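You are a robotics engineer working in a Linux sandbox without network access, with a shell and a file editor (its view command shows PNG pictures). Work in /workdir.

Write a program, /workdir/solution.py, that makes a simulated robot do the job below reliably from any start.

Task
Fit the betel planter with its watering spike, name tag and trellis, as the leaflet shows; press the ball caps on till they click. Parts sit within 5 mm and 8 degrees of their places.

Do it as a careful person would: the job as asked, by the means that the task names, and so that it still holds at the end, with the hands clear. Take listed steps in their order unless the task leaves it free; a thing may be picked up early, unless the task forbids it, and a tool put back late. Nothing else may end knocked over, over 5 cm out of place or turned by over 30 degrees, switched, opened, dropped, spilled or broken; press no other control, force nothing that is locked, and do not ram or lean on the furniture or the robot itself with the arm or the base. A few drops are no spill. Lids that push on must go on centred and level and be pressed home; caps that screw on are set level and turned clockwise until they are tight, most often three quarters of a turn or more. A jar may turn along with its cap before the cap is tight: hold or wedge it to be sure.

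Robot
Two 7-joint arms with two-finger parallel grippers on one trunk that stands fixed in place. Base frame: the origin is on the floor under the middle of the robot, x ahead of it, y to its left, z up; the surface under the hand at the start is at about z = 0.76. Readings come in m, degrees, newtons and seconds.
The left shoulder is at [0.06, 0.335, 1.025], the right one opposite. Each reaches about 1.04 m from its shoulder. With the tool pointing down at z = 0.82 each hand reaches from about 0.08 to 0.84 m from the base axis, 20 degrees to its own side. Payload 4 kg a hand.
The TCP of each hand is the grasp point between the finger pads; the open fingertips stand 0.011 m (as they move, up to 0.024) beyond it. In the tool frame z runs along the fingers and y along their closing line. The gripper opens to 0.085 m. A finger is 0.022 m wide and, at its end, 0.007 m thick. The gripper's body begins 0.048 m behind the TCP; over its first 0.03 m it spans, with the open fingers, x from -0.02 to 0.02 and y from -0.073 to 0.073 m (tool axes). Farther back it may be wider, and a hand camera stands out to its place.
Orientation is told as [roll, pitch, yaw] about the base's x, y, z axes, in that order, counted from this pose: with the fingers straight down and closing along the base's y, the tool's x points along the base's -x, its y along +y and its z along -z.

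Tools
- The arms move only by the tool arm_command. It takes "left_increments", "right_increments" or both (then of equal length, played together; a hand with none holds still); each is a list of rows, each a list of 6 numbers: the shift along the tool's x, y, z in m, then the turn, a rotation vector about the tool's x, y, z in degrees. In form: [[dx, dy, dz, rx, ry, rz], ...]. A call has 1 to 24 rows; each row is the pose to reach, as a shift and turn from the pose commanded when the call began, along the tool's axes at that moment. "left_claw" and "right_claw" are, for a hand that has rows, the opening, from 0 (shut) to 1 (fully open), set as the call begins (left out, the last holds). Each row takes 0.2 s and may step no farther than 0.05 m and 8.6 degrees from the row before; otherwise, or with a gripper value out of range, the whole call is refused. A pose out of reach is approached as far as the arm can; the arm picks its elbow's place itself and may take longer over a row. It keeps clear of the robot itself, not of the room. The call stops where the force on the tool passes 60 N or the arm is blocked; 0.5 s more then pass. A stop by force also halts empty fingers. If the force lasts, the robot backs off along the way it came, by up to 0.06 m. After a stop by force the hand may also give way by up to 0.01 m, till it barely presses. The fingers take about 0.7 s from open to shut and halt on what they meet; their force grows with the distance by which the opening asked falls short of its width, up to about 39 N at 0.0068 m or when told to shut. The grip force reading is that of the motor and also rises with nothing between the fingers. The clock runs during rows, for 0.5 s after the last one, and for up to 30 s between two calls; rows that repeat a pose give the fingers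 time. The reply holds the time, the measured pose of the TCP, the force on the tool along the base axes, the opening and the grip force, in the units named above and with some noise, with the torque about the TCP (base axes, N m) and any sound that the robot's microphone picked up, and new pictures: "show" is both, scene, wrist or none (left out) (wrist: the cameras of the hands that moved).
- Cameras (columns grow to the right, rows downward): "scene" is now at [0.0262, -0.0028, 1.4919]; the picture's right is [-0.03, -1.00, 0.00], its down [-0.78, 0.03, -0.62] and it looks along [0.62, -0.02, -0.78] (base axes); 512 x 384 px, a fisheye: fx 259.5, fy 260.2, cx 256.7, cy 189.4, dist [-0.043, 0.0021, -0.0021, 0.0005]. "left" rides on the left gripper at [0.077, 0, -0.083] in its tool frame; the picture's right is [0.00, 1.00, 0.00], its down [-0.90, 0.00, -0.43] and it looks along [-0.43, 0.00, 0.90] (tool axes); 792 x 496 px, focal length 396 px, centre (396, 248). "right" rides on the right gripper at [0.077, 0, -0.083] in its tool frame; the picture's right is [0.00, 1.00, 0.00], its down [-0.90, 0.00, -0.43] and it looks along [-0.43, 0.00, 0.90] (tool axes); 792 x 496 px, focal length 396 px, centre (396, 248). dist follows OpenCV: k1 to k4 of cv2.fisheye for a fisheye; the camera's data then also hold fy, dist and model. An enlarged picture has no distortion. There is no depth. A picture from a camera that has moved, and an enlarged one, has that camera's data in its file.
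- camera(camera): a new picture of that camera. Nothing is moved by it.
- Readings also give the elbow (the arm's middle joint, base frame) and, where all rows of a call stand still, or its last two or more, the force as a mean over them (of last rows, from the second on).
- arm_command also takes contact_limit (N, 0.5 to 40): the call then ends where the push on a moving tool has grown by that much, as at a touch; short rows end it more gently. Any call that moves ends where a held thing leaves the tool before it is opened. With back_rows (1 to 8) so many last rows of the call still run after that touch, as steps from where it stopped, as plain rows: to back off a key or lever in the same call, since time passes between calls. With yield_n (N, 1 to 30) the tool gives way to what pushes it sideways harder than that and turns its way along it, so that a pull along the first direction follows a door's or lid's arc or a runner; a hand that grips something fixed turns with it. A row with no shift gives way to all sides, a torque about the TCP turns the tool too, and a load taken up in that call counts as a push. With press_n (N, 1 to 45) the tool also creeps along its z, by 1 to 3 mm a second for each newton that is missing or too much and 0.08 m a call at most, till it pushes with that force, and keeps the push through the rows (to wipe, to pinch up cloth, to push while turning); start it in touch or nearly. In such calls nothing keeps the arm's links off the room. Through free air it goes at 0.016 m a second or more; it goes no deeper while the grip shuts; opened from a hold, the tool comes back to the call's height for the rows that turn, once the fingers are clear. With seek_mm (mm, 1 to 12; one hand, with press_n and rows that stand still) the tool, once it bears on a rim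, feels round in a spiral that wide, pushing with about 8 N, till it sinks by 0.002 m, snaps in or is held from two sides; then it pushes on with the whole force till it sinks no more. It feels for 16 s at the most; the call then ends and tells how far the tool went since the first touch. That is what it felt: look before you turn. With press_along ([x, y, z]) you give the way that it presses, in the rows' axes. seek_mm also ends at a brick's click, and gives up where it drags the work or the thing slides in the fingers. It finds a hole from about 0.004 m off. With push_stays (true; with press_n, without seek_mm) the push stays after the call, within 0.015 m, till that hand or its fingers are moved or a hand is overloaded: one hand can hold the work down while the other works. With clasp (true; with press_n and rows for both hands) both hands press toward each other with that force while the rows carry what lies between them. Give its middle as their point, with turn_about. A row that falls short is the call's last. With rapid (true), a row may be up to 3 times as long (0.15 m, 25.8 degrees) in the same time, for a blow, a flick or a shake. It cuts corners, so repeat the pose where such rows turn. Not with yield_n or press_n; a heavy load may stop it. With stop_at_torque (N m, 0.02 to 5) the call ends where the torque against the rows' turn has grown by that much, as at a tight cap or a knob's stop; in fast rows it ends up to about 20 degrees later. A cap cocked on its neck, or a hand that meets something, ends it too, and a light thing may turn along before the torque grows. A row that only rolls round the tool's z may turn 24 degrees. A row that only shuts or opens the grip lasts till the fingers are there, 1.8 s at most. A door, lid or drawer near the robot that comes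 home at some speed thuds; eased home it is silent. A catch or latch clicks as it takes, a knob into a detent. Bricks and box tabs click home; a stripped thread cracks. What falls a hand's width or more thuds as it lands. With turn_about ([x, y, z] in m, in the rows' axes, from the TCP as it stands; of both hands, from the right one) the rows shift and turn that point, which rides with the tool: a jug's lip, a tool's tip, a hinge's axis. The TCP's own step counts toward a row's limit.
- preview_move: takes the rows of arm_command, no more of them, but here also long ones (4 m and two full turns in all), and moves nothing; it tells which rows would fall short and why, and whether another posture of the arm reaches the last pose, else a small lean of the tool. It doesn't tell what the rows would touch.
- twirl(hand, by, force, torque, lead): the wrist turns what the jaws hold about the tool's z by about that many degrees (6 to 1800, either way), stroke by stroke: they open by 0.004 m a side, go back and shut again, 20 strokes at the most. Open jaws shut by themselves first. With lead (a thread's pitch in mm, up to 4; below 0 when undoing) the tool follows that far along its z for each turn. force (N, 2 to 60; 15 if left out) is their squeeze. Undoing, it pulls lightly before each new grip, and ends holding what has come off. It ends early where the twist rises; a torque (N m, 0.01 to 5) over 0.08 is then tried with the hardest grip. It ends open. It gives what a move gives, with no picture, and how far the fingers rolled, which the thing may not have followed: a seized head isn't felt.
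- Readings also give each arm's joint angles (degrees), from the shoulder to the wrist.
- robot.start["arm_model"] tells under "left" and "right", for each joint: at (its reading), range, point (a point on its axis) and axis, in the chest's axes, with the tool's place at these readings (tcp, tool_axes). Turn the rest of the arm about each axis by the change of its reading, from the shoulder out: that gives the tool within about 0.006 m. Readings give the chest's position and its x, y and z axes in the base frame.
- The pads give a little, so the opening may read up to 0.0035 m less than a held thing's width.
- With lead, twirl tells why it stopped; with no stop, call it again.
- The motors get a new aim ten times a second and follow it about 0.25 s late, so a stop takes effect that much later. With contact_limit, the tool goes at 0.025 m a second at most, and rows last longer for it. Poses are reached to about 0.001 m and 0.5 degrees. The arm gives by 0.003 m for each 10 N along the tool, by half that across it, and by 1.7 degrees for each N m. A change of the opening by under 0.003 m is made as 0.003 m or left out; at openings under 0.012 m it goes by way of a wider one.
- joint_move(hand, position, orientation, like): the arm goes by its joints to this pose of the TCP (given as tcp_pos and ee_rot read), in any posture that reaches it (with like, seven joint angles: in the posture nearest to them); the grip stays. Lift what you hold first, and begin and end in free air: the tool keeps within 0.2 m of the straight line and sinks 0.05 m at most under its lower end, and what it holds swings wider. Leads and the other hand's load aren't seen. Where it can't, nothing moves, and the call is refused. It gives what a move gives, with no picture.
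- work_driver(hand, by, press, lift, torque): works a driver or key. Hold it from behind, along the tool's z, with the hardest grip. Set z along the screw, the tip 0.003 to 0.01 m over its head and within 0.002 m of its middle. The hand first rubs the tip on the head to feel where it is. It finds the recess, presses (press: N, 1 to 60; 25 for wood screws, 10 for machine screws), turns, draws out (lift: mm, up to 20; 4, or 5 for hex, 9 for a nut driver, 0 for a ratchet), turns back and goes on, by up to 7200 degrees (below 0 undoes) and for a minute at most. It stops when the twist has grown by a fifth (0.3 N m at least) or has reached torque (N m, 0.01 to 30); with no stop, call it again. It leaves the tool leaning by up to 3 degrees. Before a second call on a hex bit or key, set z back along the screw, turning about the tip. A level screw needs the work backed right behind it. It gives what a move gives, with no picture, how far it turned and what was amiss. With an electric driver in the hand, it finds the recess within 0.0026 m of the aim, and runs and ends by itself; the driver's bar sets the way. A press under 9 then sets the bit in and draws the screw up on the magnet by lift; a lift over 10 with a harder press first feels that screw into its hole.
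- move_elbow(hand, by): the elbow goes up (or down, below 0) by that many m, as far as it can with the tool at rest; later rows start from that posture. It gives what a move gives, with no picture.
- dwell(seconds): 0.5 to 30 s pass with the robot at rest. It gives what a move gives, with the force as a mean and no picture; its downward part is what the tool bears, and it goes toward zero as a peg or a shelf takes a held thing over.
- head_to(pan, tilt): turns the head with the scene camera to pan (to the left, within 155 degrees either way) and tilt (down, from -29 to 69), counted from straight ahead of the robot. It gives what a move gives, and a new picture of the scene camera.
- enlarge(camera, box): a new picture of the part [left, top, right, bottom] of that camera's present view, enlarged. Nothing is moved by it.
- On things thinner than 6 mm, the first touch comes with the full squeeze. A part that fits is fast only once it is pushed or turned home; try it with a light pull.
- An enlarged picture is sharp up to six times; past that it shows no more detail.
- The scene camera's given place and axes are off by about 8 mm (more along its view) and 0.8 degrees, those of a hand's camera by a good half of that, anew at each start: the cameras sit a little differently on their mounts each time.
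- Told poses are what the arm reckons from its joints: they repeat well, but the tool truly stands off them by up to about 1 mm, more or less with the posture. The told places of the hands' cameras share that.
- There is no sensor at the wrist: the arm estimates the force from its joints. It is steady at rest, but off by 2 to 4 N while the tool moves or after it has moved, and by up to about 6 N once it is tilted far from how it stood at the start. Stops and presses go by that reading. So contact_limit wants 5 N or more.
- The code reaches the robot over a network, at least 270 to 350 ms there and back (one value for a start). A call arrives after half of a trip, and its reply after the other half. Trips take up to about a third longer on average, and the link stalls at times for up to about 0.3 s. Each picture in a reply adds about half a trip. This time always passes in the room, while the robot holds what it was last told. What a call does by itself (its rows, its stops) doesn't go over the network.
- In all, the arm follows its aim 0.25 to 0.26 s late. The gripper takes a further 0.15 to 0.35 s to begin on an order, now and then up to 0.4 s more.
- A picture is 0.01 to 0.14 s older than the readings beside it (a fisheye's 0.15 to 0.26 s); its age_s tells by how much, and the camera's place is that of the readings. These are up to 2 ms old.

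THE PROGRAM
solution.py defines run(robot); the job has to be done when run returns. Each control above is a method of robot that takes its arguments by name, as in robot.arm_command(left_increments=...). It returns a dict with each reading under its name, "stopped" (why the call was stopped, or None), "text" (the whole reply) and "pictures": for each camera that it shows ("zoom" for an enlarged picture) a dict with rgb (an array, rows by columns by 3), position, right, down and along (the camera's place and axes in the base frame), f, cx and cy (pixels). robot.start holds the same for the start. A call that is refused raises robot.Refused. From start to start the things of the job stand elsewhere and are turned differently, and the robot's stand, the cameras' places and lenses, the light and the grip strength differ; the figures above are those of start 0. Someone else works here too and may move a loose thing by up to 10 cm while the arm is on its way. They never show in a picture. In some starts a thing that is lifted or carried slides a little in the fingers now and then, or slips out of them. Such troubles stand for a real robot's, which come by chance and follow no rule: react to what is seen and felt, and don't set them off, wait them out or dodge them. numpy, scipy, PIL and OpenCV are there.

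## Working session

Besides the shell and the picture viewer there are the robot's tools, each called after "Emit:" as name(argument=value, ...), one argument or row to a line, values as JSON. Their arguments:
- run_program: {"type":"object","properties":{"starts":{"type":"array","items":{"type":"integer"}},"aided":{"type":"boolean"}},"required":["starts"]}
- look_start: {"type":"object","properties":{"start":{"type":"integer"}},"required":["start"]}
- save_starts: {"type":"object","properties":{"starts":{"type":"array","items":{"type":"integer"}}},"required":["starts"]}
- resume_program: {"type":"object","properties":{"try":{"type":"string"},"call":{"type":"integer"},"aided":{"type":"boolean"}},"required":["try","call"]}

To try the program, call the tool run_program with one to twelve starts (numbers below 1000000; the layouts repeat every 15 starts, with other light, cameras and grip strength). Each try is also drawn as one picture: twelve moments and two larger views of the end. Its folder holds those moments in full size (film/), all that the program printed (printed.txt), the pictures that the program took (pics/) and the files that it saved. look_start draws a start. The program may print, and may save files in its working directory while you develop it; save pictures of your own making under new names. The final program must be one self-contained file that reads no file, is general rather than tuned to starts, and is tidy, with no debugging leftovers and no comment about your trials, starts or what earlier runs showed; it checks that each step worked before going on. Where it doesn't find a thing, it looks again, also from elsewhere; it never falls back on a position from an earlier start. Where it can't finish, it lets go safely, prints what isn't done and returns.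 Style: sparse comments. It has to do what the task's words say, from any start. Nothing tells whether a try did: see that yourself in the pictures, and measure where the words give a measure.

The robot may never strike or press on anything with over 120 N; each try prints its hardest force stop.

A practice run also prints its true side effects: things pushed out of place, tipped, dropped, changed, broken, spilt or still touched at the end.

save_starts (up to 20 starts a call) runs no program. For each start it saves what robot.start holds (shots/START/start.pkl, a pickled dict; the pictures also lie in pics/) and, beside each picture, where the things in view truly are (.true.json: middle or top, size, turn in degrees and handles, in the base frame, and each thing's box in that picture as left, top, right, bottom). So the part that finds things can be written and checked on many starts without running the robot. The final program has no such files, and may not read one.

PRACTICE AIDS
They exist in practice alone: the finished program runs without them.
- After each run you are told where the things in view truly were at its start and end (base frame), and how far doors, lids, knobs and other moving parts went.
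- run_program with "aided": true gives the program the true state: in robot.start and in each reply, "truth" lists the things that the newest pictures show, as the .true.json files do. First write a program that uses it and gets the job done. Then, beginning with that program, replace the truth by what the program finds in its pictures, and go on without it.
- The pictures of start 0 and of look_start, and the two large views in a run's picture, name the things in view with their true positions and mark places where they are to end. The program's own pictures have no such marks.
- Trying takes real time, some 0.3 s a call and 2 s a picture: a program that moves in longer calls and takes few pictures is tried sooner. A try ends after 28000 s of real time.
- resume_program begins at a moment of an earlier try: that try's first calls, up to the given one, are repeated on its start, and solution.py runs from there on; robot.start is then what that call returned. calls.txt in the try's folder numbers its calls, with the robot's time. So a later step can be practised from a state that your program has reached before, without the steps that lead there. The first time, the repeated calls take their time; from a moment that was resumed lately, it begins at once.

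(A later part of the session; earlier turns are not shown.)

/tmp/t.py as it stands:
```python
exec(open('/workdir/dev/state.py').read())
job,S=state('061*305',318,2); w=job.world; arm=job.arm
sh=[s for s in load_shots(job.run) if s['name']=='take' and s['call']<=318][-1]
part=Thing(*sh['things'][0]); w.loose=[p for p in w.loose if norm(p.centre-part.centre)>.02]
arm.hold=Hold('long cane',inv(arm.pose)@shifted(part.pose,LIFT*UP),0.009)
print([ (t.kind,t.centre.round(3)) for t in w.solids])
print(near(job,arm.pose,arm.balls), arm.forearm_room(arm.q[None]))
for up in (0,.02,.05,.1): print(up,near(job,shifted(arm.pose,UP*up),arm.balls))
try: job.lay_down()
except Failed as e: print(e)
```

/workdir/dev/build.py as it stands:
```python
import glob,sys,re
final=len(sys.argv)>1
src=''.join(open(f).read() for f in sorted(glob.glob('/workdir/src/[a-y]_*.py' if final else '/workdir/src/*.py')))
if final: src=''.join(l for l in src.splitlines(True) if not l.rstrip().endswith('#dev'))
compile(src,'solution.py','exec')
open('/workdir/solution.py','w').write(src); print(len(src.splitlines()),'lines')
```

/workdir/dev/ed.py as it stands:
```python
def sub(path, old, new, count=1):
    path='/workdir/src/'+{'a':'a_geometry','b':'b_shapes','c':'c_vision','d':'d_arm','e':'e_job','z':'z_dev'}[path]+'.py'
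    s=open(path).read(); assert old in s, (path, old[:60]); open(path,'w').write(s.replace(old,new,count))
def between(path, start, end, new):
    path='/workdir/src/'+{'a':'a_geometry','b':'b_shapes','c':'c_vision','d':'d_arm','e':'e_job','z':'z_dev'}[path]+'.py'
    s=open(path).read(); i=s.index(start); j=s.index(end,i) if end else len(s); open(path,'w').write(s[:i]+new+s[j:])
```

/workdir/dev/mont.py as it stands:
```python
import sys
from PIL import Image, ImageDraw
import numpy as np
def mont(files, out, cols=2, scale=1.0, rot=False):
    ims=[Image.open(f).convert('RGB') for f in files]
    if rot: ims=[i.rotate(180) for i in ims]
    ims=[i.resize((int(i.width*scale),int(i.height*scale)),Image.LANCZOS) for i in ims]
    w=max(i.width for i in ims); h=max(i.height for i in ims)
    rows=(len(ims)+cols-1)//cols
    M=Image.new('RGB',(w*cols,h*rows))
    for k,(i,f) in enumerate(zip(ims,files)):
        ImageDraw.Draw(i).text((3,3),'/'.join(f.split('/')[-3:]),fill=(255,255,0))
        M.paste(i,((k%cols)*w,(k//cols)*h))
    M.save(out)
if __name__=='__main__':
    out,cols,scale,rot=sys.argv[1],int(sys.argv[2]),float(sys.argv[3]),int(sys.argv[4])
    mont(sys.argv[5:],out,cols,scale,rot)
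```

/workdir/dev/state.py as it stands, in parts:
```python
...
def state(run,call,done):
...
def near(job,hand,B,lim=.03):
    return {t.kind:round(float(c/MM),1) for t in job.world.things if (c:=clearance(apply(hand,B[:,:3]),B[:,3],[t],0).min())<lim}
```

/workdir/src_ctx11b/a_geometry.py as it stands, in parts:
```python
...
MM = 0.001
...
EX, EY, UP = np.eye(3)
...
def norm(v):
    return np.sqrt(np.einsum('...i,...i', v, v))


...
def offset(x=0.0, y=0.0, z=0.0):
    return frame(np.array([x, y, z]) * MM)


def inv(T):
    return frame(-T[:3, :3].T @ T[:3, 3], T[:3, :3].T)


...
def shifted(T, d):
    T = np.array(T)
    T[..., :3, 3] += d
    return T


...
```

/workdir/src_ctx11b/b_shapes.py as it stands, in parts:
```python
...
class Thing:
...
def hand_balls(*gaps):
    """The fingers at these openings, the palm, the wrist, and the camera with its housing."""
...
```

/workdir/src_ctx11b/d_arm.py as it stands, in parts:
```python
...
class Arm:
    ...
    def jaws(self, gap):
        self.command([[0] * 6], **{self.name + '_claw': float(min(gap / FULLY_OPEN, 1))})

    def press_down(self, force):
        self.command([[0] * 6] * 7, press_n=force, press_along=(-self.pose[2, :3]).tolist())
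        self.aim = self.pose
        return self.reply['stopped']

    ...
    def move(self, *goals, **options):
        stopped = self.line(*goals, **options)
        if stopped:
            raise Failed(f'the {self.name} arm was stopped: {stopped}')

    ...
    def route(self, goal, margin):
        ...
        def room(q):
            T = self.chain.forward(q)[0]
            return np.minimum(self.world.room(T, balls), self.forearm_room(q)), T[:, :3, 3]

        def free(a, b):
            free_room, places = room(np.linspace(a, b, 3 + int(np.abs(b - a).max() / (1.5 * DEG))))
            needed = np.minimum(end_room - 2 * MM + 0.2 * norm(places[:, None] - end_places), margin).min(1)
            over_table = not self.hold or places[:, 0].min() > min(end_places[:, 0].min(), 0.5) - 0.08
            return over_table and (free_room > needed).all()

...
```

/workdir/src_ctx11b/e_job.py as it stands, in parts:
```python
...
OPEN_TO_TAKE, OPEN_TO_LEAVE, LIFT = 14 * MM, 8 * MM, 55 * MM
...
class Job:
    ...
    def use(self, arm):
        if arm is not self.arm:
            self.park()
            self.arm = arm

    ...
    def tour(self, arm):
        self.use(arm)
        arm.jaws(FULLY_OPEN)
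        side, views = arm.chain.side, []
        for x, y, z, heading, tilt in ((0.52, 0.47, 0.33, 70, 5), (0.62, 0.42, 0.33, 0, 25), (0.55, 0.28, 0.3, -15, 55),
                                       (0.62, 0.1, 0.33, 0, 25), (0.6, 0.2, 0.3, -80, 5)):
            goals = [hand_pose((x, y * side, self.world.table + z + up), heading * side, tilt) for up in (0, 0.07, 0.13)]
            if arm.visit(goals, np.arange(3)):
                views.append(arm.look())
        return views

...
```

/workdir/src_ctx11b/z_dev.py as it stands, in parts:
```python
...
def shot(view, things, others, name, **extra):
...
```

```bash
cd /workdir; python - <<'E'
exec(open('dev/ed.py').read())
sub('d',"needed = np.minimum(end_room - 2 * MM + 0.2 * norm(places[:, None] - end_places), margin).min(1)","needed = np.minimum(end_room - 2 * MM + 8 * margin * norm(places[:, None] - end_places), margin).min(1)")
sub('d','''    def press_down(self, force):''','''    def shut(self):
        """Shuts the empty fingers, clear of the part that they have just left."""
        if self.world.room(self.aim[None], hand_balls(0))[0] < 4 * MM:
            self.move(self.aim @ offset(z=-25))
        self.jaws(0)

    def press_down(self, force):''')
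sub('e',"""        self.use(arm)
        arm.jaws(0)
""","""        self.use(arm)
        arm.shut()
""",3)
E
grep -n "jaws(0)\|shut()" src/*.py
cat >> /tmp/t.py <<'E'
job,S=state('061*305',318,2); w=job.world; arm=job.arm
for up in np.arange(0,.06,.005): print(round(up,3),near(job,shifted(arm.pose,UP*up),np.c_[Thing('long cane',inv(arm.pose)@shifted(part.pose,LIFT*UP)).surface,np.full(len(part.surface),MM)]))
E
python /tmp/t.py 2>&1 | tail -22
```

```text
src/d_arm.py:135:        self.jaws(0)
src/e_job.py:509:            arm.jaws(0)
src/e_job.py:585:        arm.shut()
src/e_job.py:611:        arm.shut()
src/e_job.py:790:        arm.shut()
[('planter', array([0.71, 0.11, 0.82])), ('plant', array([0.7 , 0.12, 0.89])), ('rack', array([ 0.62, -0.19,  0.78])), ('stand', array([0.6 , 0.43, 0.78])), ('dish', array([0.91, 0.51, 0.76])), ('dish', array([ 0.86, -0.49,  0.76])), ('rung', array([ 0.55, -0.19,  0.78])), ('rung', array([ 0.61, -0.19,  0.78])), ('short cane', array([0.57, 0.43, 0.81])), ('short cane', array([0.57, 0.51, 0.81])), ('cap', array([0.62, 0.29, 0.78])), ('cap', array([0.61, 0.34, 0.78])), ('long cane', array([0.77, 0.15, 0.92])), ('spike', array([0.69, 0.06, 0.84])), ('tag', array([0.75, 0.1 , 0.84]))]
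{'plant': -7.7, 'long cane': 10.3, 'tag': 23.5} [0.3]
0 {'plant': -7.7, 'long cane': 10.3, 'tag': 23.5}
0.02 {'plant': -7.1, 'long cane': 10.3}
0.05 {'plant': 9.0, 'long cane': 10.3}
0.1 {'long cane': 20.2}
0.0 {'plant': -7.7, 'long cane': 10.3, 'tag': 23.5}
0.005 {'plant': -7.7, 'long cane': 10.3, 'tag': 27.7}
0.01 {'plant': -7.7, 'long cane': 10.3}
0.015 {'plant': -7.7, 'long cane': 10.3}
0.02 {'plant': -7.1, 'long cane': 10.3}
0.025 {'plant': -2.1, 'long cane': 10.3}
0.03 {'plant': -1.9, 'long cane': 10.3}
0.035 {'plant': -0.1, 'long cane': 10.3}
0.04 {'plant': 3.5, 'long cane': 10.3}
0.045 {'plant': 4.9, 'long cane': 10.3}
0.05 {'plant': 9.0, 'long cane': 10.3}
0.055 {'plant': 13.6, 'long cane': 10.4}
```

```bash
cd /workdir; python dev/build.py final; cat > dev/tidy.sh <<'E'
#!/bin/bash
cd /workdir; grep -n "[^.]log(\|shot(\|self\.cost\|#dev\|open(\|pickle" solution.py; awk 'length>125{print FILENAME": "FNR": "length}' solution.py
python -m pyflakes solution.py 2>/dev/null; python -c "import ast;ast.parse(open('solution.py').read());import solution;print('imports ok')"; wc -l solution.py; md5sum solution.py; rm -rf __pycache__
E
chmod +x dev/tidy.sh; dev/tidy.sh; cp solution.py final12a_backup.txt; cp -r src src_ctx12a
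```

```text
1861 lines
imports ok
1861 solution.py
9ef0d59e7b277f86bc6e76dfd78562ac  solution.py
```

Emit:
run_program(
  starts=[1060,1061,1062,1063,1064,1065,1066,1067,1068,1069,1070,1071],
)

```text
start 1060: the program ran to its end; ended at 718 s after 374 calls; force stops 0; side effects: none; picture: runs/062_start1060/film.png
truly, at the start (base frame, m): betel planter middle [0.653, 0.004, 0.854], turned 39.0 degrees; long cane middle [0.618, 0.43, 0.839], turned -89.0 degrees; rung middle [0.521, -0.349, 0.782], turned -93.0 degrees; short cane middle [0.528, 0.429, 0.812], turned -89.0 degrees; long cane middle [0.619, 0.345, 0.839], turned -89.0 degrees; rung middle [0.581, -0.351, 0.782], turned -93.0 degrees; short cane middle [0.529, 0.344, 0.812], turned -89.0 degrees; watering spike middle [0.689, -0.415, 0.802], turned -93.0 degrees; name tag middle [0.653, -0.415, 0.807], turned -93.0 degrees; ball cap middle [0.484, 0.446, 0.78], turned -97.0 degrees; ball cap middle [0.567, 0.215, 0.78], turned 108.0 degrees; cane board middle [0.559, 0.344, 0.775], turned -89.0 degrees
truly, at the end (base frame, m): betel planter middle [0.653, 0.004, 0.854], turned 39.0 degrees; long cane middle [0.595, -0.044, 0.921], turned -170.0 degrees; rung middle [0.653, 0.002, 1.042], turned -141.0 degrees; short cane middle [0.595, -0.044, 1.012], turned -156.0 degrees; long cane middle [0.711, 0.051, 0.921], turned -110.0 degrees; rung middle [0.653, 0.003, 0.964], turned -141.0 degrees; short cane middle [0.711, 0.051, 1.012], turned -66.0 degrees; watering spike middle [0.644, -0.043, 0.839], turned -120.0 degrees; name tag middle [0.701, -0.001, 0.839], turned -141.0 degrees; ball cap middle [0.595, -0.044, 1.062], turned 112.0 degrees; ball cap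 middle [0.711, 0.051, 1.062], turned 173.0 degrees

start 1061: the program ran to its end; ended at 648 s after 351 calls; force stops 0; side effects: none; picture: runs/062_start1061/film.png
truly, at the start (base frame, m): betel planter middle [0.672, 0.143, 0.854], turned 127.0 degrees; long cane middle [0.631, 0.533, 0.839], turned -90.0 degrees; rung middle [0.516, -0.147, 0.782], turned -89.0 degrees; short cane middle [0.541, 0.532, 0.812], turned -90.0 degrees; long cane middle [0.632, 0.448, 0.839], turned -90.0 degrees; rung middle [0.576, -0.146, 0.782], turned -89.0 degrees; short cane middle [0.542, 0.447, 0.812], turned -90.0 degrees; watering spike middle [0.682, -0.031, 0.802], turned 58.0 degrees; name tag middle [0.652, -0.205, 0.807], turned -89.0 degrees; ball cap middle [0.491, 0.379, 0.78], turned 168.0 degrees; ball cap middle [0.6, 0.392, 0.78], turned -103.0 degrees; cane board middle [0.572, 0.447, 0.775], turned -90.0 degrees; rung board middle [0.586, -0.146, 0.782], turned -89.0 degrees
truly, at the end (base frame, m): betel planter middle [0.672, 0.143, 0.854], turned 127.0 degrees; long cane middle [0.627, 0.203, 0.921], turned -142.0 degrees; rung middle [0.672, 0.142, 1.042], turned -53.0 degrees; short cane middle [0.627, 0.202, 1.012], turned -129.0 degrees; long cane middle [0.718, 0.083, 0.921], turned -111.0 degrees; rung middle [0.673, 0.143, 0.964], turned -53.0 degrees; short cane middle [0.718, 0.083, 1.012], turned -83.0 degrees; watering spike middle [0.718, 0.133, 0.839], turned 113.0 degrees; name tag middle [0.678, 0.191, 0.839], turned -53.0 degrees; ball cap middle [0.627, 0.202, 1.062], turned -136.0 degrees; ball cap middle [0.718, 0.083, 1.062], turned 88.0 degrees

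start 1062: the program ran to its end; ended at 729 s after 372 calls; force stops 0; side effects: none; picture: runs/062_start1062/film.png
truly, at the start (base frame, m): betel planter middle [0.659, 0.08, 0.854], turned 18.0 degrees; long cane middle [0.628, 0.455, 0.839], turned -94.0 degrees; rung middle [0.485, -0.215, 0.782], turned -91.0 degrees; short cane middle [0.538, 0.461, 0.812], turned -94.0 degrees; long cane middle [0.622, 0.37, 0.839], turned -94.0 degrees; rung middle [0.545, -0.216, 0.782], turned -91.0 degrees; short cane middle [0.533, 0.376, 0.812], turned -94.0 degrees; watering spike middle [0.697, -0.295, 0.774], turned -69.0 degrees; name tag middle [0.619, -0.277, 0.807], turned -91.0 degrees; ball cap middle [0.577, 0.35, 0.78], turned -13.0 degrees; ball cap middle [0.658, 0.3, 0.78], turned -9.0 degrees; cane board middle [0.562, 0.374, 0.775], turned -94.0 degrees; rung board middle [0.555, -0.216, 0.782], turned -91.0 degrees
truly, at the end (base frame, m): betel planter middle [0.659, 0.08, 0.854], turned 18.0 degrees; long cane middle [0.588, 0.057, 0.921], turned -120.0 degrees; rung middle [0.659, 0.08, 1.042], turned -162.0 degrees; short cane middle [0.588, 0.057, 1.013], turned -165.0 degrees; long cane middle [0.73, 0.103, 0.921], turned -118.0 degrees; rung middle [0.659, 0.081, 0.964], turned 19.0 degrees; short cane middle [0.73, 0.103, 1.013], turned -75.0 degrees; watering spike middle [0.634, 0.041, 0.839], turned 12.0 degrees; name tag middle [0.702, 0.058, 0.839], turned -162.0 degrees; ball cap middle [0.588, 0.057, 1.062], turned 71.0 degrees; ball cap middle [0.73, 0.103, 1.062], turned 115.0 degrees

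start 1063: the program ran to its end; ended at 630 s after 344 calls; force stops 0; side effects: none; picture: runs/062_start1063/film.png
truly, at the start (base frame, m): betel planter middle [0.654, 0.158, 0.854], turned -20.0 degrees; long cane middle [0.69, 0.55, 0.839], turned -83.0 degrees; rung middle [0.536, -0.174, 0.782], turned -88.0 degrees; short cane middle [0.6, 0.54, 0.812], turned -83.0 degrees; long cane middle [0.7, 0.466, 0.839], turned -83.0 degrees; rung middle [0.596, -0.171, 0.782], turned -88.0 degrees; short cane middle [0.611, 0.455, 0.812], turned -83.0 degrees; watering spike middle [0.707, -0.144, 0.802], turned -22.0 degrees; name tag middle [0.673, -0.228, 0.807], turned -88.0 degrees; ball cap middle [0.492, 0.526, 0.775], turned -176.0 degrees; ball cap middle [0.58, 0.332, 0.78], turned 106.0 degrees; rung board middle [0.606, -0.171, 0.782], turned -88.0 degrees
truly, at the end (base frame, m): betel planter middle [0.654, 0.158, 0.854], turned -20.0 degrees; long cane middle [0.583, 0.184, 0.921], turned -147.0 degrees; rung middle [0.654, 0.159, 1.042], turned -20.0 degrees; short cane middle [0.584, 0.184, 1.012], turned -148.0 degrees; long cane middle [0.725, 0.133, 0.921], turned -132.0 degrees; rung middle [0.655, 0.158, 0.964], turned -19.0 degrees; short cane middle [0.725, 0.133, 1.012], turned -87.0 degrees; watering spike middle [0.61, 0.143, 0.839], turned -12.0 degrees; name tag middle [0.675, 0.115, 0.839], turned -20.0 degrees; ball cap middle [0.584, 0.184, 1.062], turned -161.0 degrees; ball cap middle [0.725, 0.133, 1.062], turned -171.0 degrees

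start 1064: the program ran to its end; ended at 661 s after 362 calls; force stops 0; side effects: none; picture: runs/062_start1064/film.png
truly, at the start (base frame, m): betel planter middle [0.657, 0.154, 0.854], turned -93.0 degrees; long cane middle [0.693, 0.562, 0.839], turned -97.0 degrees; rung middle [0.577, -0.156, 0.782], turned -97.0 degrees; short cane middle [0.603, 0.573, 0.812], turned -97.0 degrees; long cane middle [0.682, 0.477, 0.839], turned -97.0 degrees; rung middle [0.636, -0.164, 0.782], turned -97.0 degrees; short cane middle [0.592, 0.489, 0.812], turned -97.0 degrees; watering spike middle [0.737, -0.265, 0.802], turned 156.0 degrees; name tag middle [0.703, -0.232, 0.807], turned -97.0 degrees; ball cap middle [0.734, 0.319, 0.771], turned 40.0 degrees; ball cap middle [0.602, 0.407, 0.78], turned -147.0 degrees; cane board middle [0.622, 0.485, 0.775], turned -97.0 degrees
truly, at the end (base frame, m): betel planter middle [0.657, 0.154, 0.854], turned -93.0 degrees; long cane middle [0.653, 0.079, 0.921], turned -176.0 degrees; rung middle [0.658, 0.154, 1.042], turned -94.0 degrees; short cane middle [0.653, 0.079, 1.013], turned -176.0 degrees; long cane middle [0.661, 0.228, 0.921], turned -128.0 degrees; rung middle [0.657, 0.154, 0.964], turned -93.0 degrees; short cane middle [0.661, 0.228, 1.012], turned -144.0 degrees; watering spike middle [0.629, 0.191, 0.839], turned -162.0 degrees; name tag middle [0.621, 0.122, 0.839], turned -93.0 degrees; ball cap middle [0.661, 0.228, 1.062], turned -157.0 degrees; ball cap middle [0.653, 0.079, 1.062], turned 147.0 degrees

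start 1065: the program ran to its end; ended at 728 s after 390 calls; force stops 0; side effects: none; picture: runs/062_start1065/film.png
truly, at the start (base frame, m): betel planter middle [0.612, -0.053, 0.854], turned -61.0 degrees; long cane middle [0.615, 0.346, 0.839], turned -91.0 degrees; rung middle [0.525, -0.373, 0.782], turned -86.0 degrees; short cane middle [0.525, 0.348, 0.812], turned -91.0 degrees; long cane middle [0.613, 0.261, 0.839], turned -91.0 degrees; rung middle [0.585, -0.369, 0.782], turned -86.0 degrees; short cane middle [0.523, 0.263, 0.812], turned -91.0 degrees; watering spike middle [0.45, -0.431, 0.794], turned 64.0 degrees; name tag middle [0.664, -0.423, 0.807], turned -86.0 degrees; ball cap middle [0.567, 0.162, 0.78], turned 145.0 degrees; ball cap middle [0.479, 0.41, 0.78], turned -30.0 degrees; cane board middle [0.553, 0.263, 0.775], turned -91.0 degrees; rung board middle [0.595, -0.368, 0.782], turned -86.0 degrees
truly, at the end (base frame, m): betel planter middle [0.612, -0.053, 0.854], turned -61.0 degrees; long cane middle [0.576, 0.012, 0.921], turned -151.0 degrees; rung middle [0.613, -0.053, 1.042], turned -61.0 degrees; short cane middle [0.576, 0.013, 1.013], turned -167.0 degrees; long cane middle [0.649, -0.119, 0.921], turned -152.0 degrees; rung middle [0.612, -0.054, 0.964], turned -61.0 degrees; short cane middle [0.649, -0.118, 1.012], turned -76.0 degrees; watering spike middle [0.568, -0.037, 0.839], turned 63.0 degrees; name tag middle [0.599, -0.099, 0.839], turned -61.0 degrees; ball cap middle [0.649, -0.118, 1.062], turned -174.0 degrees; ball cap middle [0.576, 0.013, 1.062], turned 101.0 degrees

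start 1066: the program ran to its end; ended at 754 s after 404 calls; force stops 0; side effects: none; picture: runs/062_start1066/film.png
truly, at the start (base frame, m): betel planter middle [0.651, 0.049, 0.854], turned 134.0 degrees; long cane middle [0.63, 0.435, 0.839], turned -90.0 degrees; rung middle [0.487, -0.271, 0.782], turned -88.0 degrees; short cane middle [0.54, 0.435, 0.812], turned -90.0 degrees; long cane middle [0.63, 0.35, 0.839], turned -90.0 degrees; rung middle [0.547, -0.268, 0.782], turned -88.0 degrees; short cane middle [0.54, 0.35, 0.812], turned -90.0 degrees; watering spike middle [0.685, -0.31, 0.794], turned 21.0 degrees; name tag middle [0.625, -0.325, 0.807], turned -88.0 degrees; ball cap middle [0.703, 0.298, 0.775], turned -10.0 degrees; ball cap middle [0.633, 0.498, 0.78], turned -157.0 degrees; cane board middle [0.57, 0.35, 0.775], turned -90.0 degrees; rung board middle [0.557, -0.268, 0.782], turned -88.0 degrees
truly, at the end (base frame, m): betel planter middle [0.651, 0.049, 0.854], turned 134.0 degrees; long cane middle [0.598, 0.103, 0.921], turned -151.0 degrees; rung middle [0.65, 0.049, 1.042], turned -46.0 degrees; short cane middle [0.599, 0.103, 1.012], turned -92.0 degrees; long cane middle [0.702, -0.005, 0.921], turned -151.0 degrees; rung middle [0.651, 0.049, 0.964], turned -46.0 degrees; short cane middle [0.703, -0.006, 1.012], turned 164.0 degrees; watering spike middle [0.697, 0.044, 0.839], turned 12.0 degrees; name tag middle [0.652, 0.098, 0.839], turned -46.0 degrees; ball cap middle [0.599, 0.103, 1.062], turned 145.0 degrees; ball cap middle [0.703, -0.006, 1.062], turned -156.0 degrees

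start 1067: the program ran to its end; ended at 641 s after 343 calls; force stops 0; side effects: none; picture: runs/062_start1067/film.png
truly, at the start (base frame, m): betel planter middle [0.707, 0.144, 0.854], turned -68.0 degrees; long cane middle [0.735, 0.538, 0.839], turned -91.0 degrees; rung middle [0.611, -0.179, 0.782], turned -85.0 degrees; short cane middle [0.645, 0.54, 0.812], turned -91.0 degrees; long cane middle [0.733, 0.453, 0.839], turned -91.0 degrees; rung middle [0.671, -0.174, 0.782], turned -85.0 degrees; short cane middle [0.643, 0.455, 0.812], turned -91.0 degrees; watering spike middle [0.816, -0.09, 0.774], turned -76.0 degrees; name tag middle [0.751, -0.228, 0.807], turned -85.0 degrees; ball cap middle [0.625, 0.586, 0.78], turned 93.0 degrees; ball cap middle [0.846, 0.31, 0.772], turned -139.0 degrees; rung board middle [0.681, -0.173, 0.782], turned -85.0 degrees
truly, at the end (base frame, m): betel planter middle [0.707, 0.144, 0.854], turned -68.0 degrees; long cane middle [0.679, 0.213, 0.921], turned -144.0 degrees; rung middle [0.708, 0.143, 1.042], turned -68.0 degrees; short cane middle [0.679, 0.213, 1.012], turned -143.0 degrees; long cane middle [0.736, 0.074, 0.921], turned -144.0 degrees; rung middle [0.708, 0.143, 0.964], turned -68.0 degrees; short cane middle [0.736, 0.074, 1.012], turned -84.0 degrees; watering spike middle [0.665, 0.166, 0.839], turned -51.0 degrees; name tag middle [0.689, 0.099, 0.839], turned -68.0 degrees; ball cap middle [0.679, 0.213, 1.062], turned -121.0 degrees; ball cap middle [0.736, 0.074, 1.062], turned 140.0 degrees

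start 1068: the program ran to its end; ended at 4026 s after 1871 calls; force stops 0; side effects: none; picture: runs/062_start1068/film.png
truly, at the start (base frame, m): betel planter middle [0.764, 0.032, 0.854], turned -17.0 degrees; long cane middle [0.721, 0.428, 0.839], turned -82.0 degrees; rung middle [0.62, -0.247, 0.782], turned -90.0 degrees; short cane middle [0.632, 0.416, 0.812], turned -82.0 degrees; long cane middle [0.733, 0.344, 0.839], turned -82.0 degrees; rung middle [0.68, -0.247, 0.782], turned -90.0 degrees; short cane middle [0.644, 0.332, 0.812], turned -82.0 degrees; watering spike middle [0.551, -0.198, 0.794], turned -85.0 degrees; name tag middle [0.755, -0.307, 0.807], turned -90.0 degrees; ball cap middle [0.713, 0.241, 0.78], turned -160.0 degrees; ball cap middle [0.608, 0.251, 0.78], turned -48.0 degrees; rung board middle [0.69, -0.247, 0.782], turned -90.0 degrees
truly, at the end (base frame, m): betel planter middle [0.765, 0.031, 0.854], turned -17.0 degrees; long cane middle [0.721, 0.428, 0.839], turned -82.0 degrees; rung middle [0.62, -0.247, 0.782], turned -90.0 degrees; short cane middle [0.632, 0.416, 0.812], turned -82.0 degrees; long cane middle [0.733, 0.344, 0.839], turned -82.0 degrees; rung middle [0.68, -0.247, 0.782], turned -90.0 degrees; short cane middle [0.644, 0.332, 0.812], turned -82.0 degrees; watering spike middle [0.722, 0.013, 0.839], turned -117.0 degrees; ball cap middle [0.713, 0.241, 0.78], turned -160.0 degrees; ball cap middle [0.608, 0.251, 0.78], turned -48.0 degrees
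Not finished: the tag does not go in. Not fitted: tag, long cane, long cane, rung, short cane, short cane, rung, cap, cap.

start 1069: the program ran to its end; ended at 784 s after 401 calls; force stops 0; side effects: trellis ball0 on the floor; picture: runs/062_start1069/film.png
truly, at the start (base frame, m): betel planter middle [0.634, 0.058, 0.854], turned -150.0 degrees; long cane middle [0.716, 0.415, 0.839], turned -93.0 degrees; rung middle [0.552, -0.238, 0.782], turned -86.0 degrees; short cane middle [0.626, 0.419, 0.812], turned -93.0 degrees; long cane middle [0.712, 0.33, 0.839], turned -93.0 degrees; rung middle [0.612, -0.234, 0.782], turned -86.0 degrees; short cane middle [0.622, 0.334, 0.812], turned -93.0 degrees; watering spike middle [0.701, -0.358, 0.802], turned 140.0 degrees; name tag middle [0.69, -0.289, 0.807], turned -86.0 degrees; ball cap middle [0.574, 0.387, 0.78], turned 154.0 degrees; ball cap middle [0.579, 0.242, 0.78], turned 86.0 degrees; rung board middle [0.622, -0.233, 0.782], turned -86.0 degrees
truly, at the end (base frame, m): betel planter middle [0.634, 0.058, 0.854], turned -150.0 degrees; long cane middle [0.569, 0.02, 0.921], turned -152.0 degrees; rung middle [0.635, 0.057, 1.042], turned -150.0 degrees; short cane middle [0.569, 0.02, 1.012], turned -150.0 degrees; long cane middle [0.699, 0.095, 0.921], turned -122.0 degrees; rung middle [0.635, 0.058, 0.964], turned 30.0 degrees; short cane middle [0.7, 0.095, 1.012], turned -92.0 degrees; watering spike middle [0.651, 0.102, 0.839], turned 171.0 degrees; name tag middle [0.588, 0.071, 0.839], turned 30.0 degrees; ball cap middle [0.388, 0.191, 0.015], turned 13.0 degrees; ball cap middle [0.7, 0.095, 1.062], turned 169.0 degrees
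Not finished: no loose cap is to be seen. Not fitted: cap.

start 1070: the program ran to its end; ended at 954 s after 454 calls; force stops 0; side effects: none; picture: runs/062_start1070/film.png
truly, at the start (base frame, m): betel planter middle [0.707, 0.107, 0.854], turned 34.0 degrees; long cane middle [0.662, 0.517, 0.839], turned -89.0 degrees; rung middle [0.548, -0.192, 0.782], turned -87.0 degrees; short cane middle [0.572, 0.515, 0.812], turned -89.0 degrees; long cane middle [0.664, 0.432, 0.839], turned -89.0 degrees; rung middle [0.608, -0.189, 0.782], turned -87.0 degrees; short cane middle [0.574, 0.43, 0.812], turned -89.0 degrees; watering spike middle [0.687, -0.092, 0.802], turned -156.0 degrees; name tag middle [0.686, -0.246, 0.807], turned -87.0 degrees; ball cap middle [0.609, 0.341, 0.78], turned -161.0 degrees; ball cap middle [0.621, 0.291, 0.78], turned -103.0 degrees; rung board middle [0.618, -0.189, 0.782], turned -87.0 degrees; cane board middle [0.604, 0.431, 0.775], turned -89.0 degrees
truly, at the end (base frame, m): betel planter middle [0.707, 0.107, 0.854], turned 34.0 degrees; long cane middle [0.645, 0.065, 0.921], turned -160.0 degrees; rung middle [0.707, 0.107, 1.042], turned -146.0 degrees; short cane middle [0.646, 0.065, 1.013], turned -85.0 degrees; long cane middle [0.769, 0.149, 0.921], turned -130.0 degrees; rung middle [0.707, 0.107, 0.964], turned -146.0 degrees; short cane middle [0.77, 0.149, 1.012], turned -130.0 degrees; watering spike middle [0.693, 0.062, 0.839], turned -151.0 degrees; ball cap middle [0.646, 0.065, 1.062], turned 101.0 degrees; ball cap middle [0.77, 0.149, 1.062], turned 99.0 degrees

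start 1071: the program ran to its end; ended at 770 s after 405 calls; force stops 0; side effects: none; picture: runs/062_start1071/film.png
truly, at the start (base frame, m): betel planter middle [0.659, 0.16, 0.854], turned -16.0 degrees; long cane middle [0.672, 0.565, 0.839], turned -86.0 degrees; rung middle [0.577, -0.16, 0.782], turned -75.0 degrees; short cane middle [0.583, 0.559, 0.812], turned -86.0 degrees; long cane middle [0.678, 0.48, 0.839], turned -86.0 degrees; rung middle [0.635, -0.144, 0.782], turned -75.0 degrees; short cane middle [0.588, 0.474, 0.812], turned -86.0 degrees; watering spike middle [0.597, -0.007, 0.802], turned 102.0 degrees; name tag middle [0.723, -0.182, 0.807], turned -75.0 degrees; ball cap middle [0.677, 0.608, 0.78], turned -155.0 degrees; ball cap middle [0.637, 0.545, 0.78], turned 175.0 degrees; cane board middle [0.618, 0.476, 0.775], turned -86.0 degrees; rung board middle [0.645, -0.142, 0.782], turned -75.0 degrees
truly, at the end (base frame, m): betel planter middle [0.659, 0.16, 0.854], turned -16.0 degrees; long cane middle [0.587, 0.181, 0.921], turned -148.0 degrees; rung middle [0.659, 0.159, 1.042], turned -16.0 degrees; short cane middle [0.587, 0.181, 1.012], turned -148.0 degrees; long cane middle [0.731, 0.139, 0.921], turned -132.0 degrees; rung middle [0.66, 0.159, 0.964], turned -16.0 degrees; short cane middle [0.732, 0.138, 1.012], turned -88.0 degrees; watering spike middle [0.617, 0.141, 0.839], turned 130.0 degrees; name tag middle [0.683, 0.118, 0.839], turned -16.0 degrees; ball cap middle [0.587, 0.181, 1.062], turned -144.0 degrees; ball cap middle [0.732, 0.138, 1.062], turned -153.0 degrees
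```

```bash
cd /workdir; md5sum solution.py; ls runs/062_start1068 runs/062_start1068/pics | head -100 | tr '\n' ' '; echo; ls runs/062_start1068/pics | wc -l; cat dev/endtag.py; python dev/endtag.py 062_start1070 0.707 0.107 34
```

```text
9ef0d59e7b277f86bc6e76dfd78562ac  solution.py
runs/062_start1068: calls.txt film film.png pics printed.txt solution.py  runs/062_start1068/pics: 000_left.json 000_left.png 000_right.json 000_right.png 000_scene.json 000_scene.png 011_left.json 011_left.png 013_left.json 013_left.png 017_left.json 017_left.png 021_left.json 021_left.png 025_left.json 025_left.png 034_right.json 034_right.png 037_right.json 037_right.png 041_right.json 041_right.png 045_right.json 045_right.png 049_right.json 049_right.png 054_right.json 054_right.png 057_right.json 057_right.png 059_right.json 059_right.png 066_right.json 066_right.png 068_right.json 068_right.png 070_right.json 070_right.png 076_right.json 076_right.png 082_right.json 082_right.png 084_right.json 084_right.png 087_right.json 087_right.png 095_right.json 095_right.png 097_right.json 097_right.png 1049_right.json 1049_right.png 1051_right.json 1051_right.png 1196_right.json 1196_right.png 1198_right.json 1198_right.png 1344_right.json 1344_right.png 1346_right.json 1346_right.png 1491_right.json 1491_right.png 1493_right.json 1493_right.png 1637_right.json 1637_right.png 1639_right.json 1639_right.png 1790_right.json 1790_right.png 1792_right.json 1792_right.png 299_right.json 299_right.png 301_right.json 301_right.png 452_right.json 452_right.png 454_right.json 454_right.png 603_right.json 603_right.png 605_right.json 605_right.png 752_right.json 752_right.png 754_right.json 754_right.png 901_right.json 
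94
# usage: run planter_x planter_y yaw : crops round the tag's seat in every picture that shows it well, with the seated tag's corners marked
import sys,glob,json,numpy as np,cv2
run,x,y,yaw=sys.argv[1],*map(float,sys.argv[2:5]); a=np.radians(yaw); R=np.array([[np.cos(a),-np.sin(a),0],[np.sin(a),np.cos(a),0],[0,0,1]])
o=np.array([x,y,.76])+R@[.034,-.034,.040]
C=o+np.array([(-22.8,0,78),(22.8,0,78),(22.8,0,52),(-22.8,0,52),(0,0,40.5)])*.001@R.T
out=[]
for f in sorted(glob.glob(run+'/pics/*t.json')):
    j=json.load(open(f)); A=np.array([j['right'],j['down'],j['along']]); c=(C-j['position'])@A.T
    if c[:,2].min()<.05: continue
    p=c[:,:2]/c[:,2:]*j['f']+[j['cx'],j['cy']]
    if p.min()<20 or p[:,0].max()>770 or p[:,1].max()>470: continue
    r=.055/c[:,2].mean()*j['f']; m=p.mean(0); s=110/r
    im=cv2.warpAffine(cv2.imread(f[:-4]+'png'),np.array([[s,0,110-s*m[0]],[0,s,110-s*m[1]]]),(220,220),flags=cv2.INTER_CUBIC)
    for q in (p-m)*s+110: cv2.circle(im,tuple(int(v) for v in q),2,(255,0,255),-1)
    cv2.putText(im,f.split('/')[-1][:-5],(3,12),0,.4,(255,255,255),1); out.append((abs(np.dot(R[:,1],(C.mean(0)-j['position'])))/c[:,2].mean()**2,int(f.split('/')[-1][:3]),im))
late=[v for v in out if v[1]>110]
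pick=sorted(sorted(late[:-3],key=lambda v:-v[0])[:3],key=lambda v:v[1])+late[-3:]
cv2.imwrite(sys.argv[5] if len(sys.argv)>5 else '/tmp/s.png',np.hstack([v[2] for v in pick]))Traceback (most recent call last):
  File "/workdir/dev/endtag.py", line 18, in <module>
    cv2.imwrite(sys.argv[5] if len(sys.argv)>5 else '/tmp/s.png',np.hstack([v[2] for v in pick]))
                                                                 ~~~~~~~~~^^^^^^^^^^^^^^^^^^^^^^
    return _nx.concatenate(arrs, 1, dtype=dtype, casting=casting)
           ~~~~~~~~~~~~~~~^^^^^^^^^^^^^^^^^^^^^^^^^^^^^^^^^^^^^^^
ValueError: need at least one array to concatenate
```

View /workdir/runs/062_start1068/film.png

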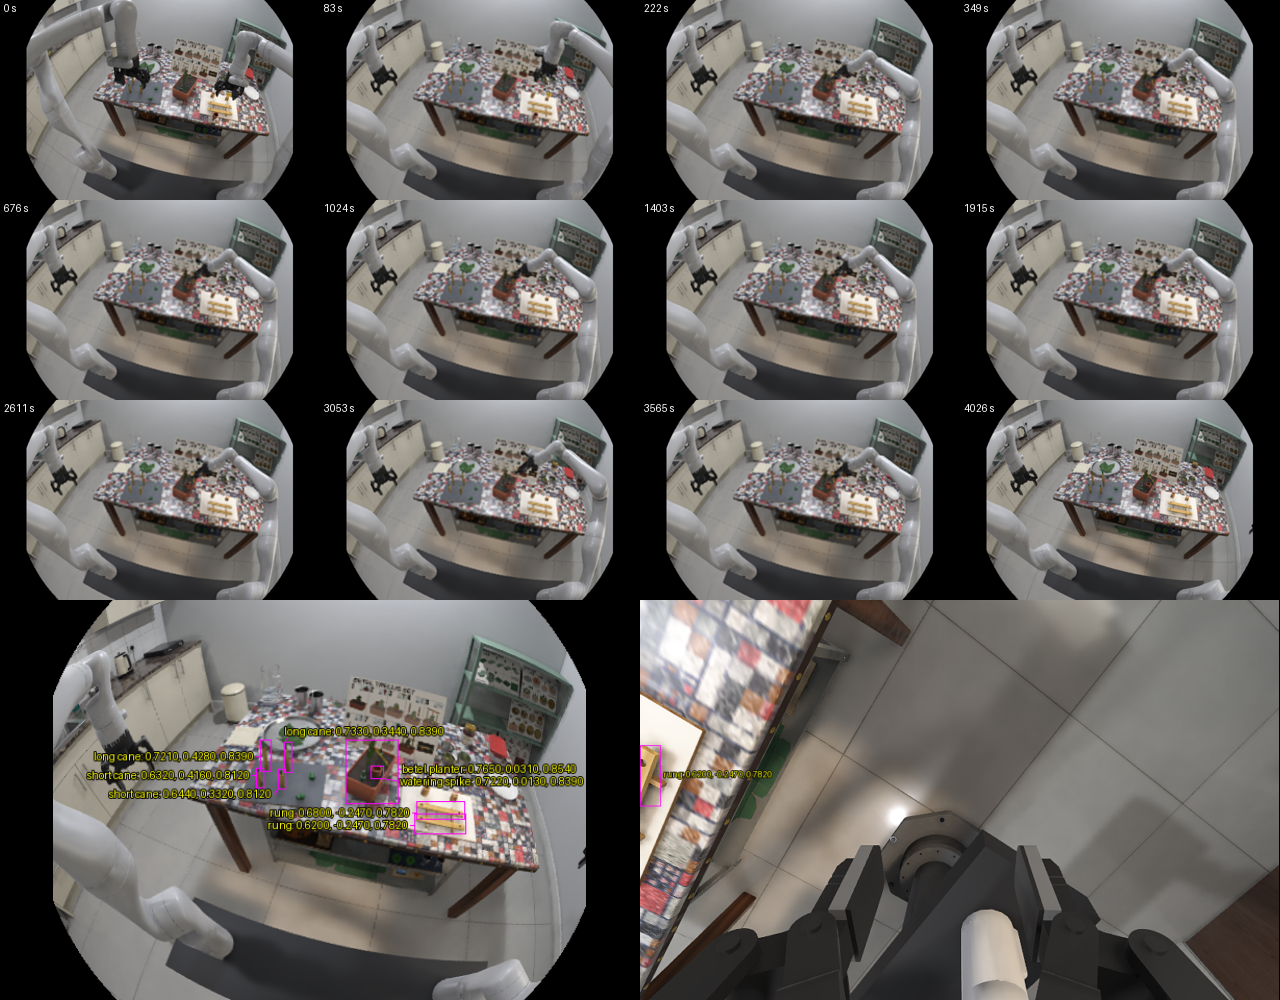

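```bash
cd /workdir; d=runs/062_start1068; python dev/mont.py /tmp/a.png 3 0.6 0 $d/pics/082_right.png $d/pics/087_right.png $d/pics/095_right.png $d/pics/097_right.png $d/pics/299_right.png $d/pics/301_right.png $d/pics/452_right.png $d/pics/1790_right.png $d/pics/1792_right.png; sed -n 84,125p $d/calls.txt | tr '\n' ';'; echo; python dev/endtag.py runs/062_start1070 0.707 0.107 34 /tmp/b.png; ls runs/062_start1069/pics | grep png | sort -n | tr '\n' ' '
```

```text
84 199.7 s arm_command;85 200.8 s arm_command;86 204.0 s arm_command;87 205.0 s arm_command;88 206.0 s arm_command;89 209.0 s arm_command;90 210.0 s arm_command;91 211.0 s arm_command;92 215.2 s arm_command;93 217.7 s arm_command;94 219.8 s arm_command;95 222.2 s arm_command;96 223.4 s arm_command;97 224.5 s arm_command;98 227.8 s arm_command;99 228.8 s arm_command;100 230.6 s arm_command;101 233.6 s arm_command;102 235.4 s arm_command;103 236.5 s arm_command;104 239.8 s arm_command;105 241.2 s arm_command;106 242.2 s arm_command;107 246.2 s arm_command;108 248.7 s arm_command;109 251.3 s arm_command;110 253.8 s arm_command;111 255.1 s arm_command;112 256.1 s arm_command;113 259.1 s arm_command;114 260.3 s arm_command;115 261.5 s arm_command;116 265.3 s arm_command;117 268.0 s arm_command;118 270.3 s arm_command;119 272.8 s arm_command;120 274.0 s arm_command;121 275.8 s arm_command;122 279.0 s arm_command;123 280.8 s arm_command;124 281.8 s arm_command;125 285.5 s arm_command;
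000_left.png 000_right.png 000_scene.png 011_left.png 013_left.png 017_left.png 021_left.png 025_left.png 034_right.png 037_right.png 041_right.png 045_right.png 049_right.png 053_right.png 055_right.png 058_right.png 068_right.png 070_right.png 076_right.png 081_right.png 083_right.png 085_right.png 094_right.png 096_right.png 104_right.png 106_right.png 108_right.png 118_left.png 120_left.png 122_left.png 128_left.png 130_left.png 132_left.png 138_left.png 144_left.png 146_left.png 148_left.png 155_left.png 157_left.png 159_left.png 165_left.png 174_right.png 176_right.png 178_right.png 186_right.png 188_right.png 190_right.png 192_right.png 194_right.png 200_right.png 208_left.png 210_left.png 212_left.png 218_left.png 221_left.png 223_left.png 228_left.png 233_left.png 236_left.png 238_left.png 244_left.png 246_left.png 248_left.png 254_left.png 263_right.png 265_right.png 267_right.png 274_right.png 276_right.png 279_right.png 281_right.png 283_right.png 288_right.png 296_left.png 298_left.png 300_left.png 304_left.png 307_left.png 311_left.png 314_left.png 316_left.png 318_left.png 327_left.png 329_left.png 331_left.png 336_left.png 342_left.png 344_left.png 356_left.png 358_left.png 361_left.png 369_left.png 372_left.png 375_left.png 379_left.png 381_left.png 384_left.png 387_left.png 390_left.png 398_right.png 400_right.png 403_right.png 406_right.png 409_right.png 414_right.png 416_right.png 419_right.png 422_right.png 425_right.png 433_left.png 435_left.png 438_left.png 441_left.png 444_left.png 
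```

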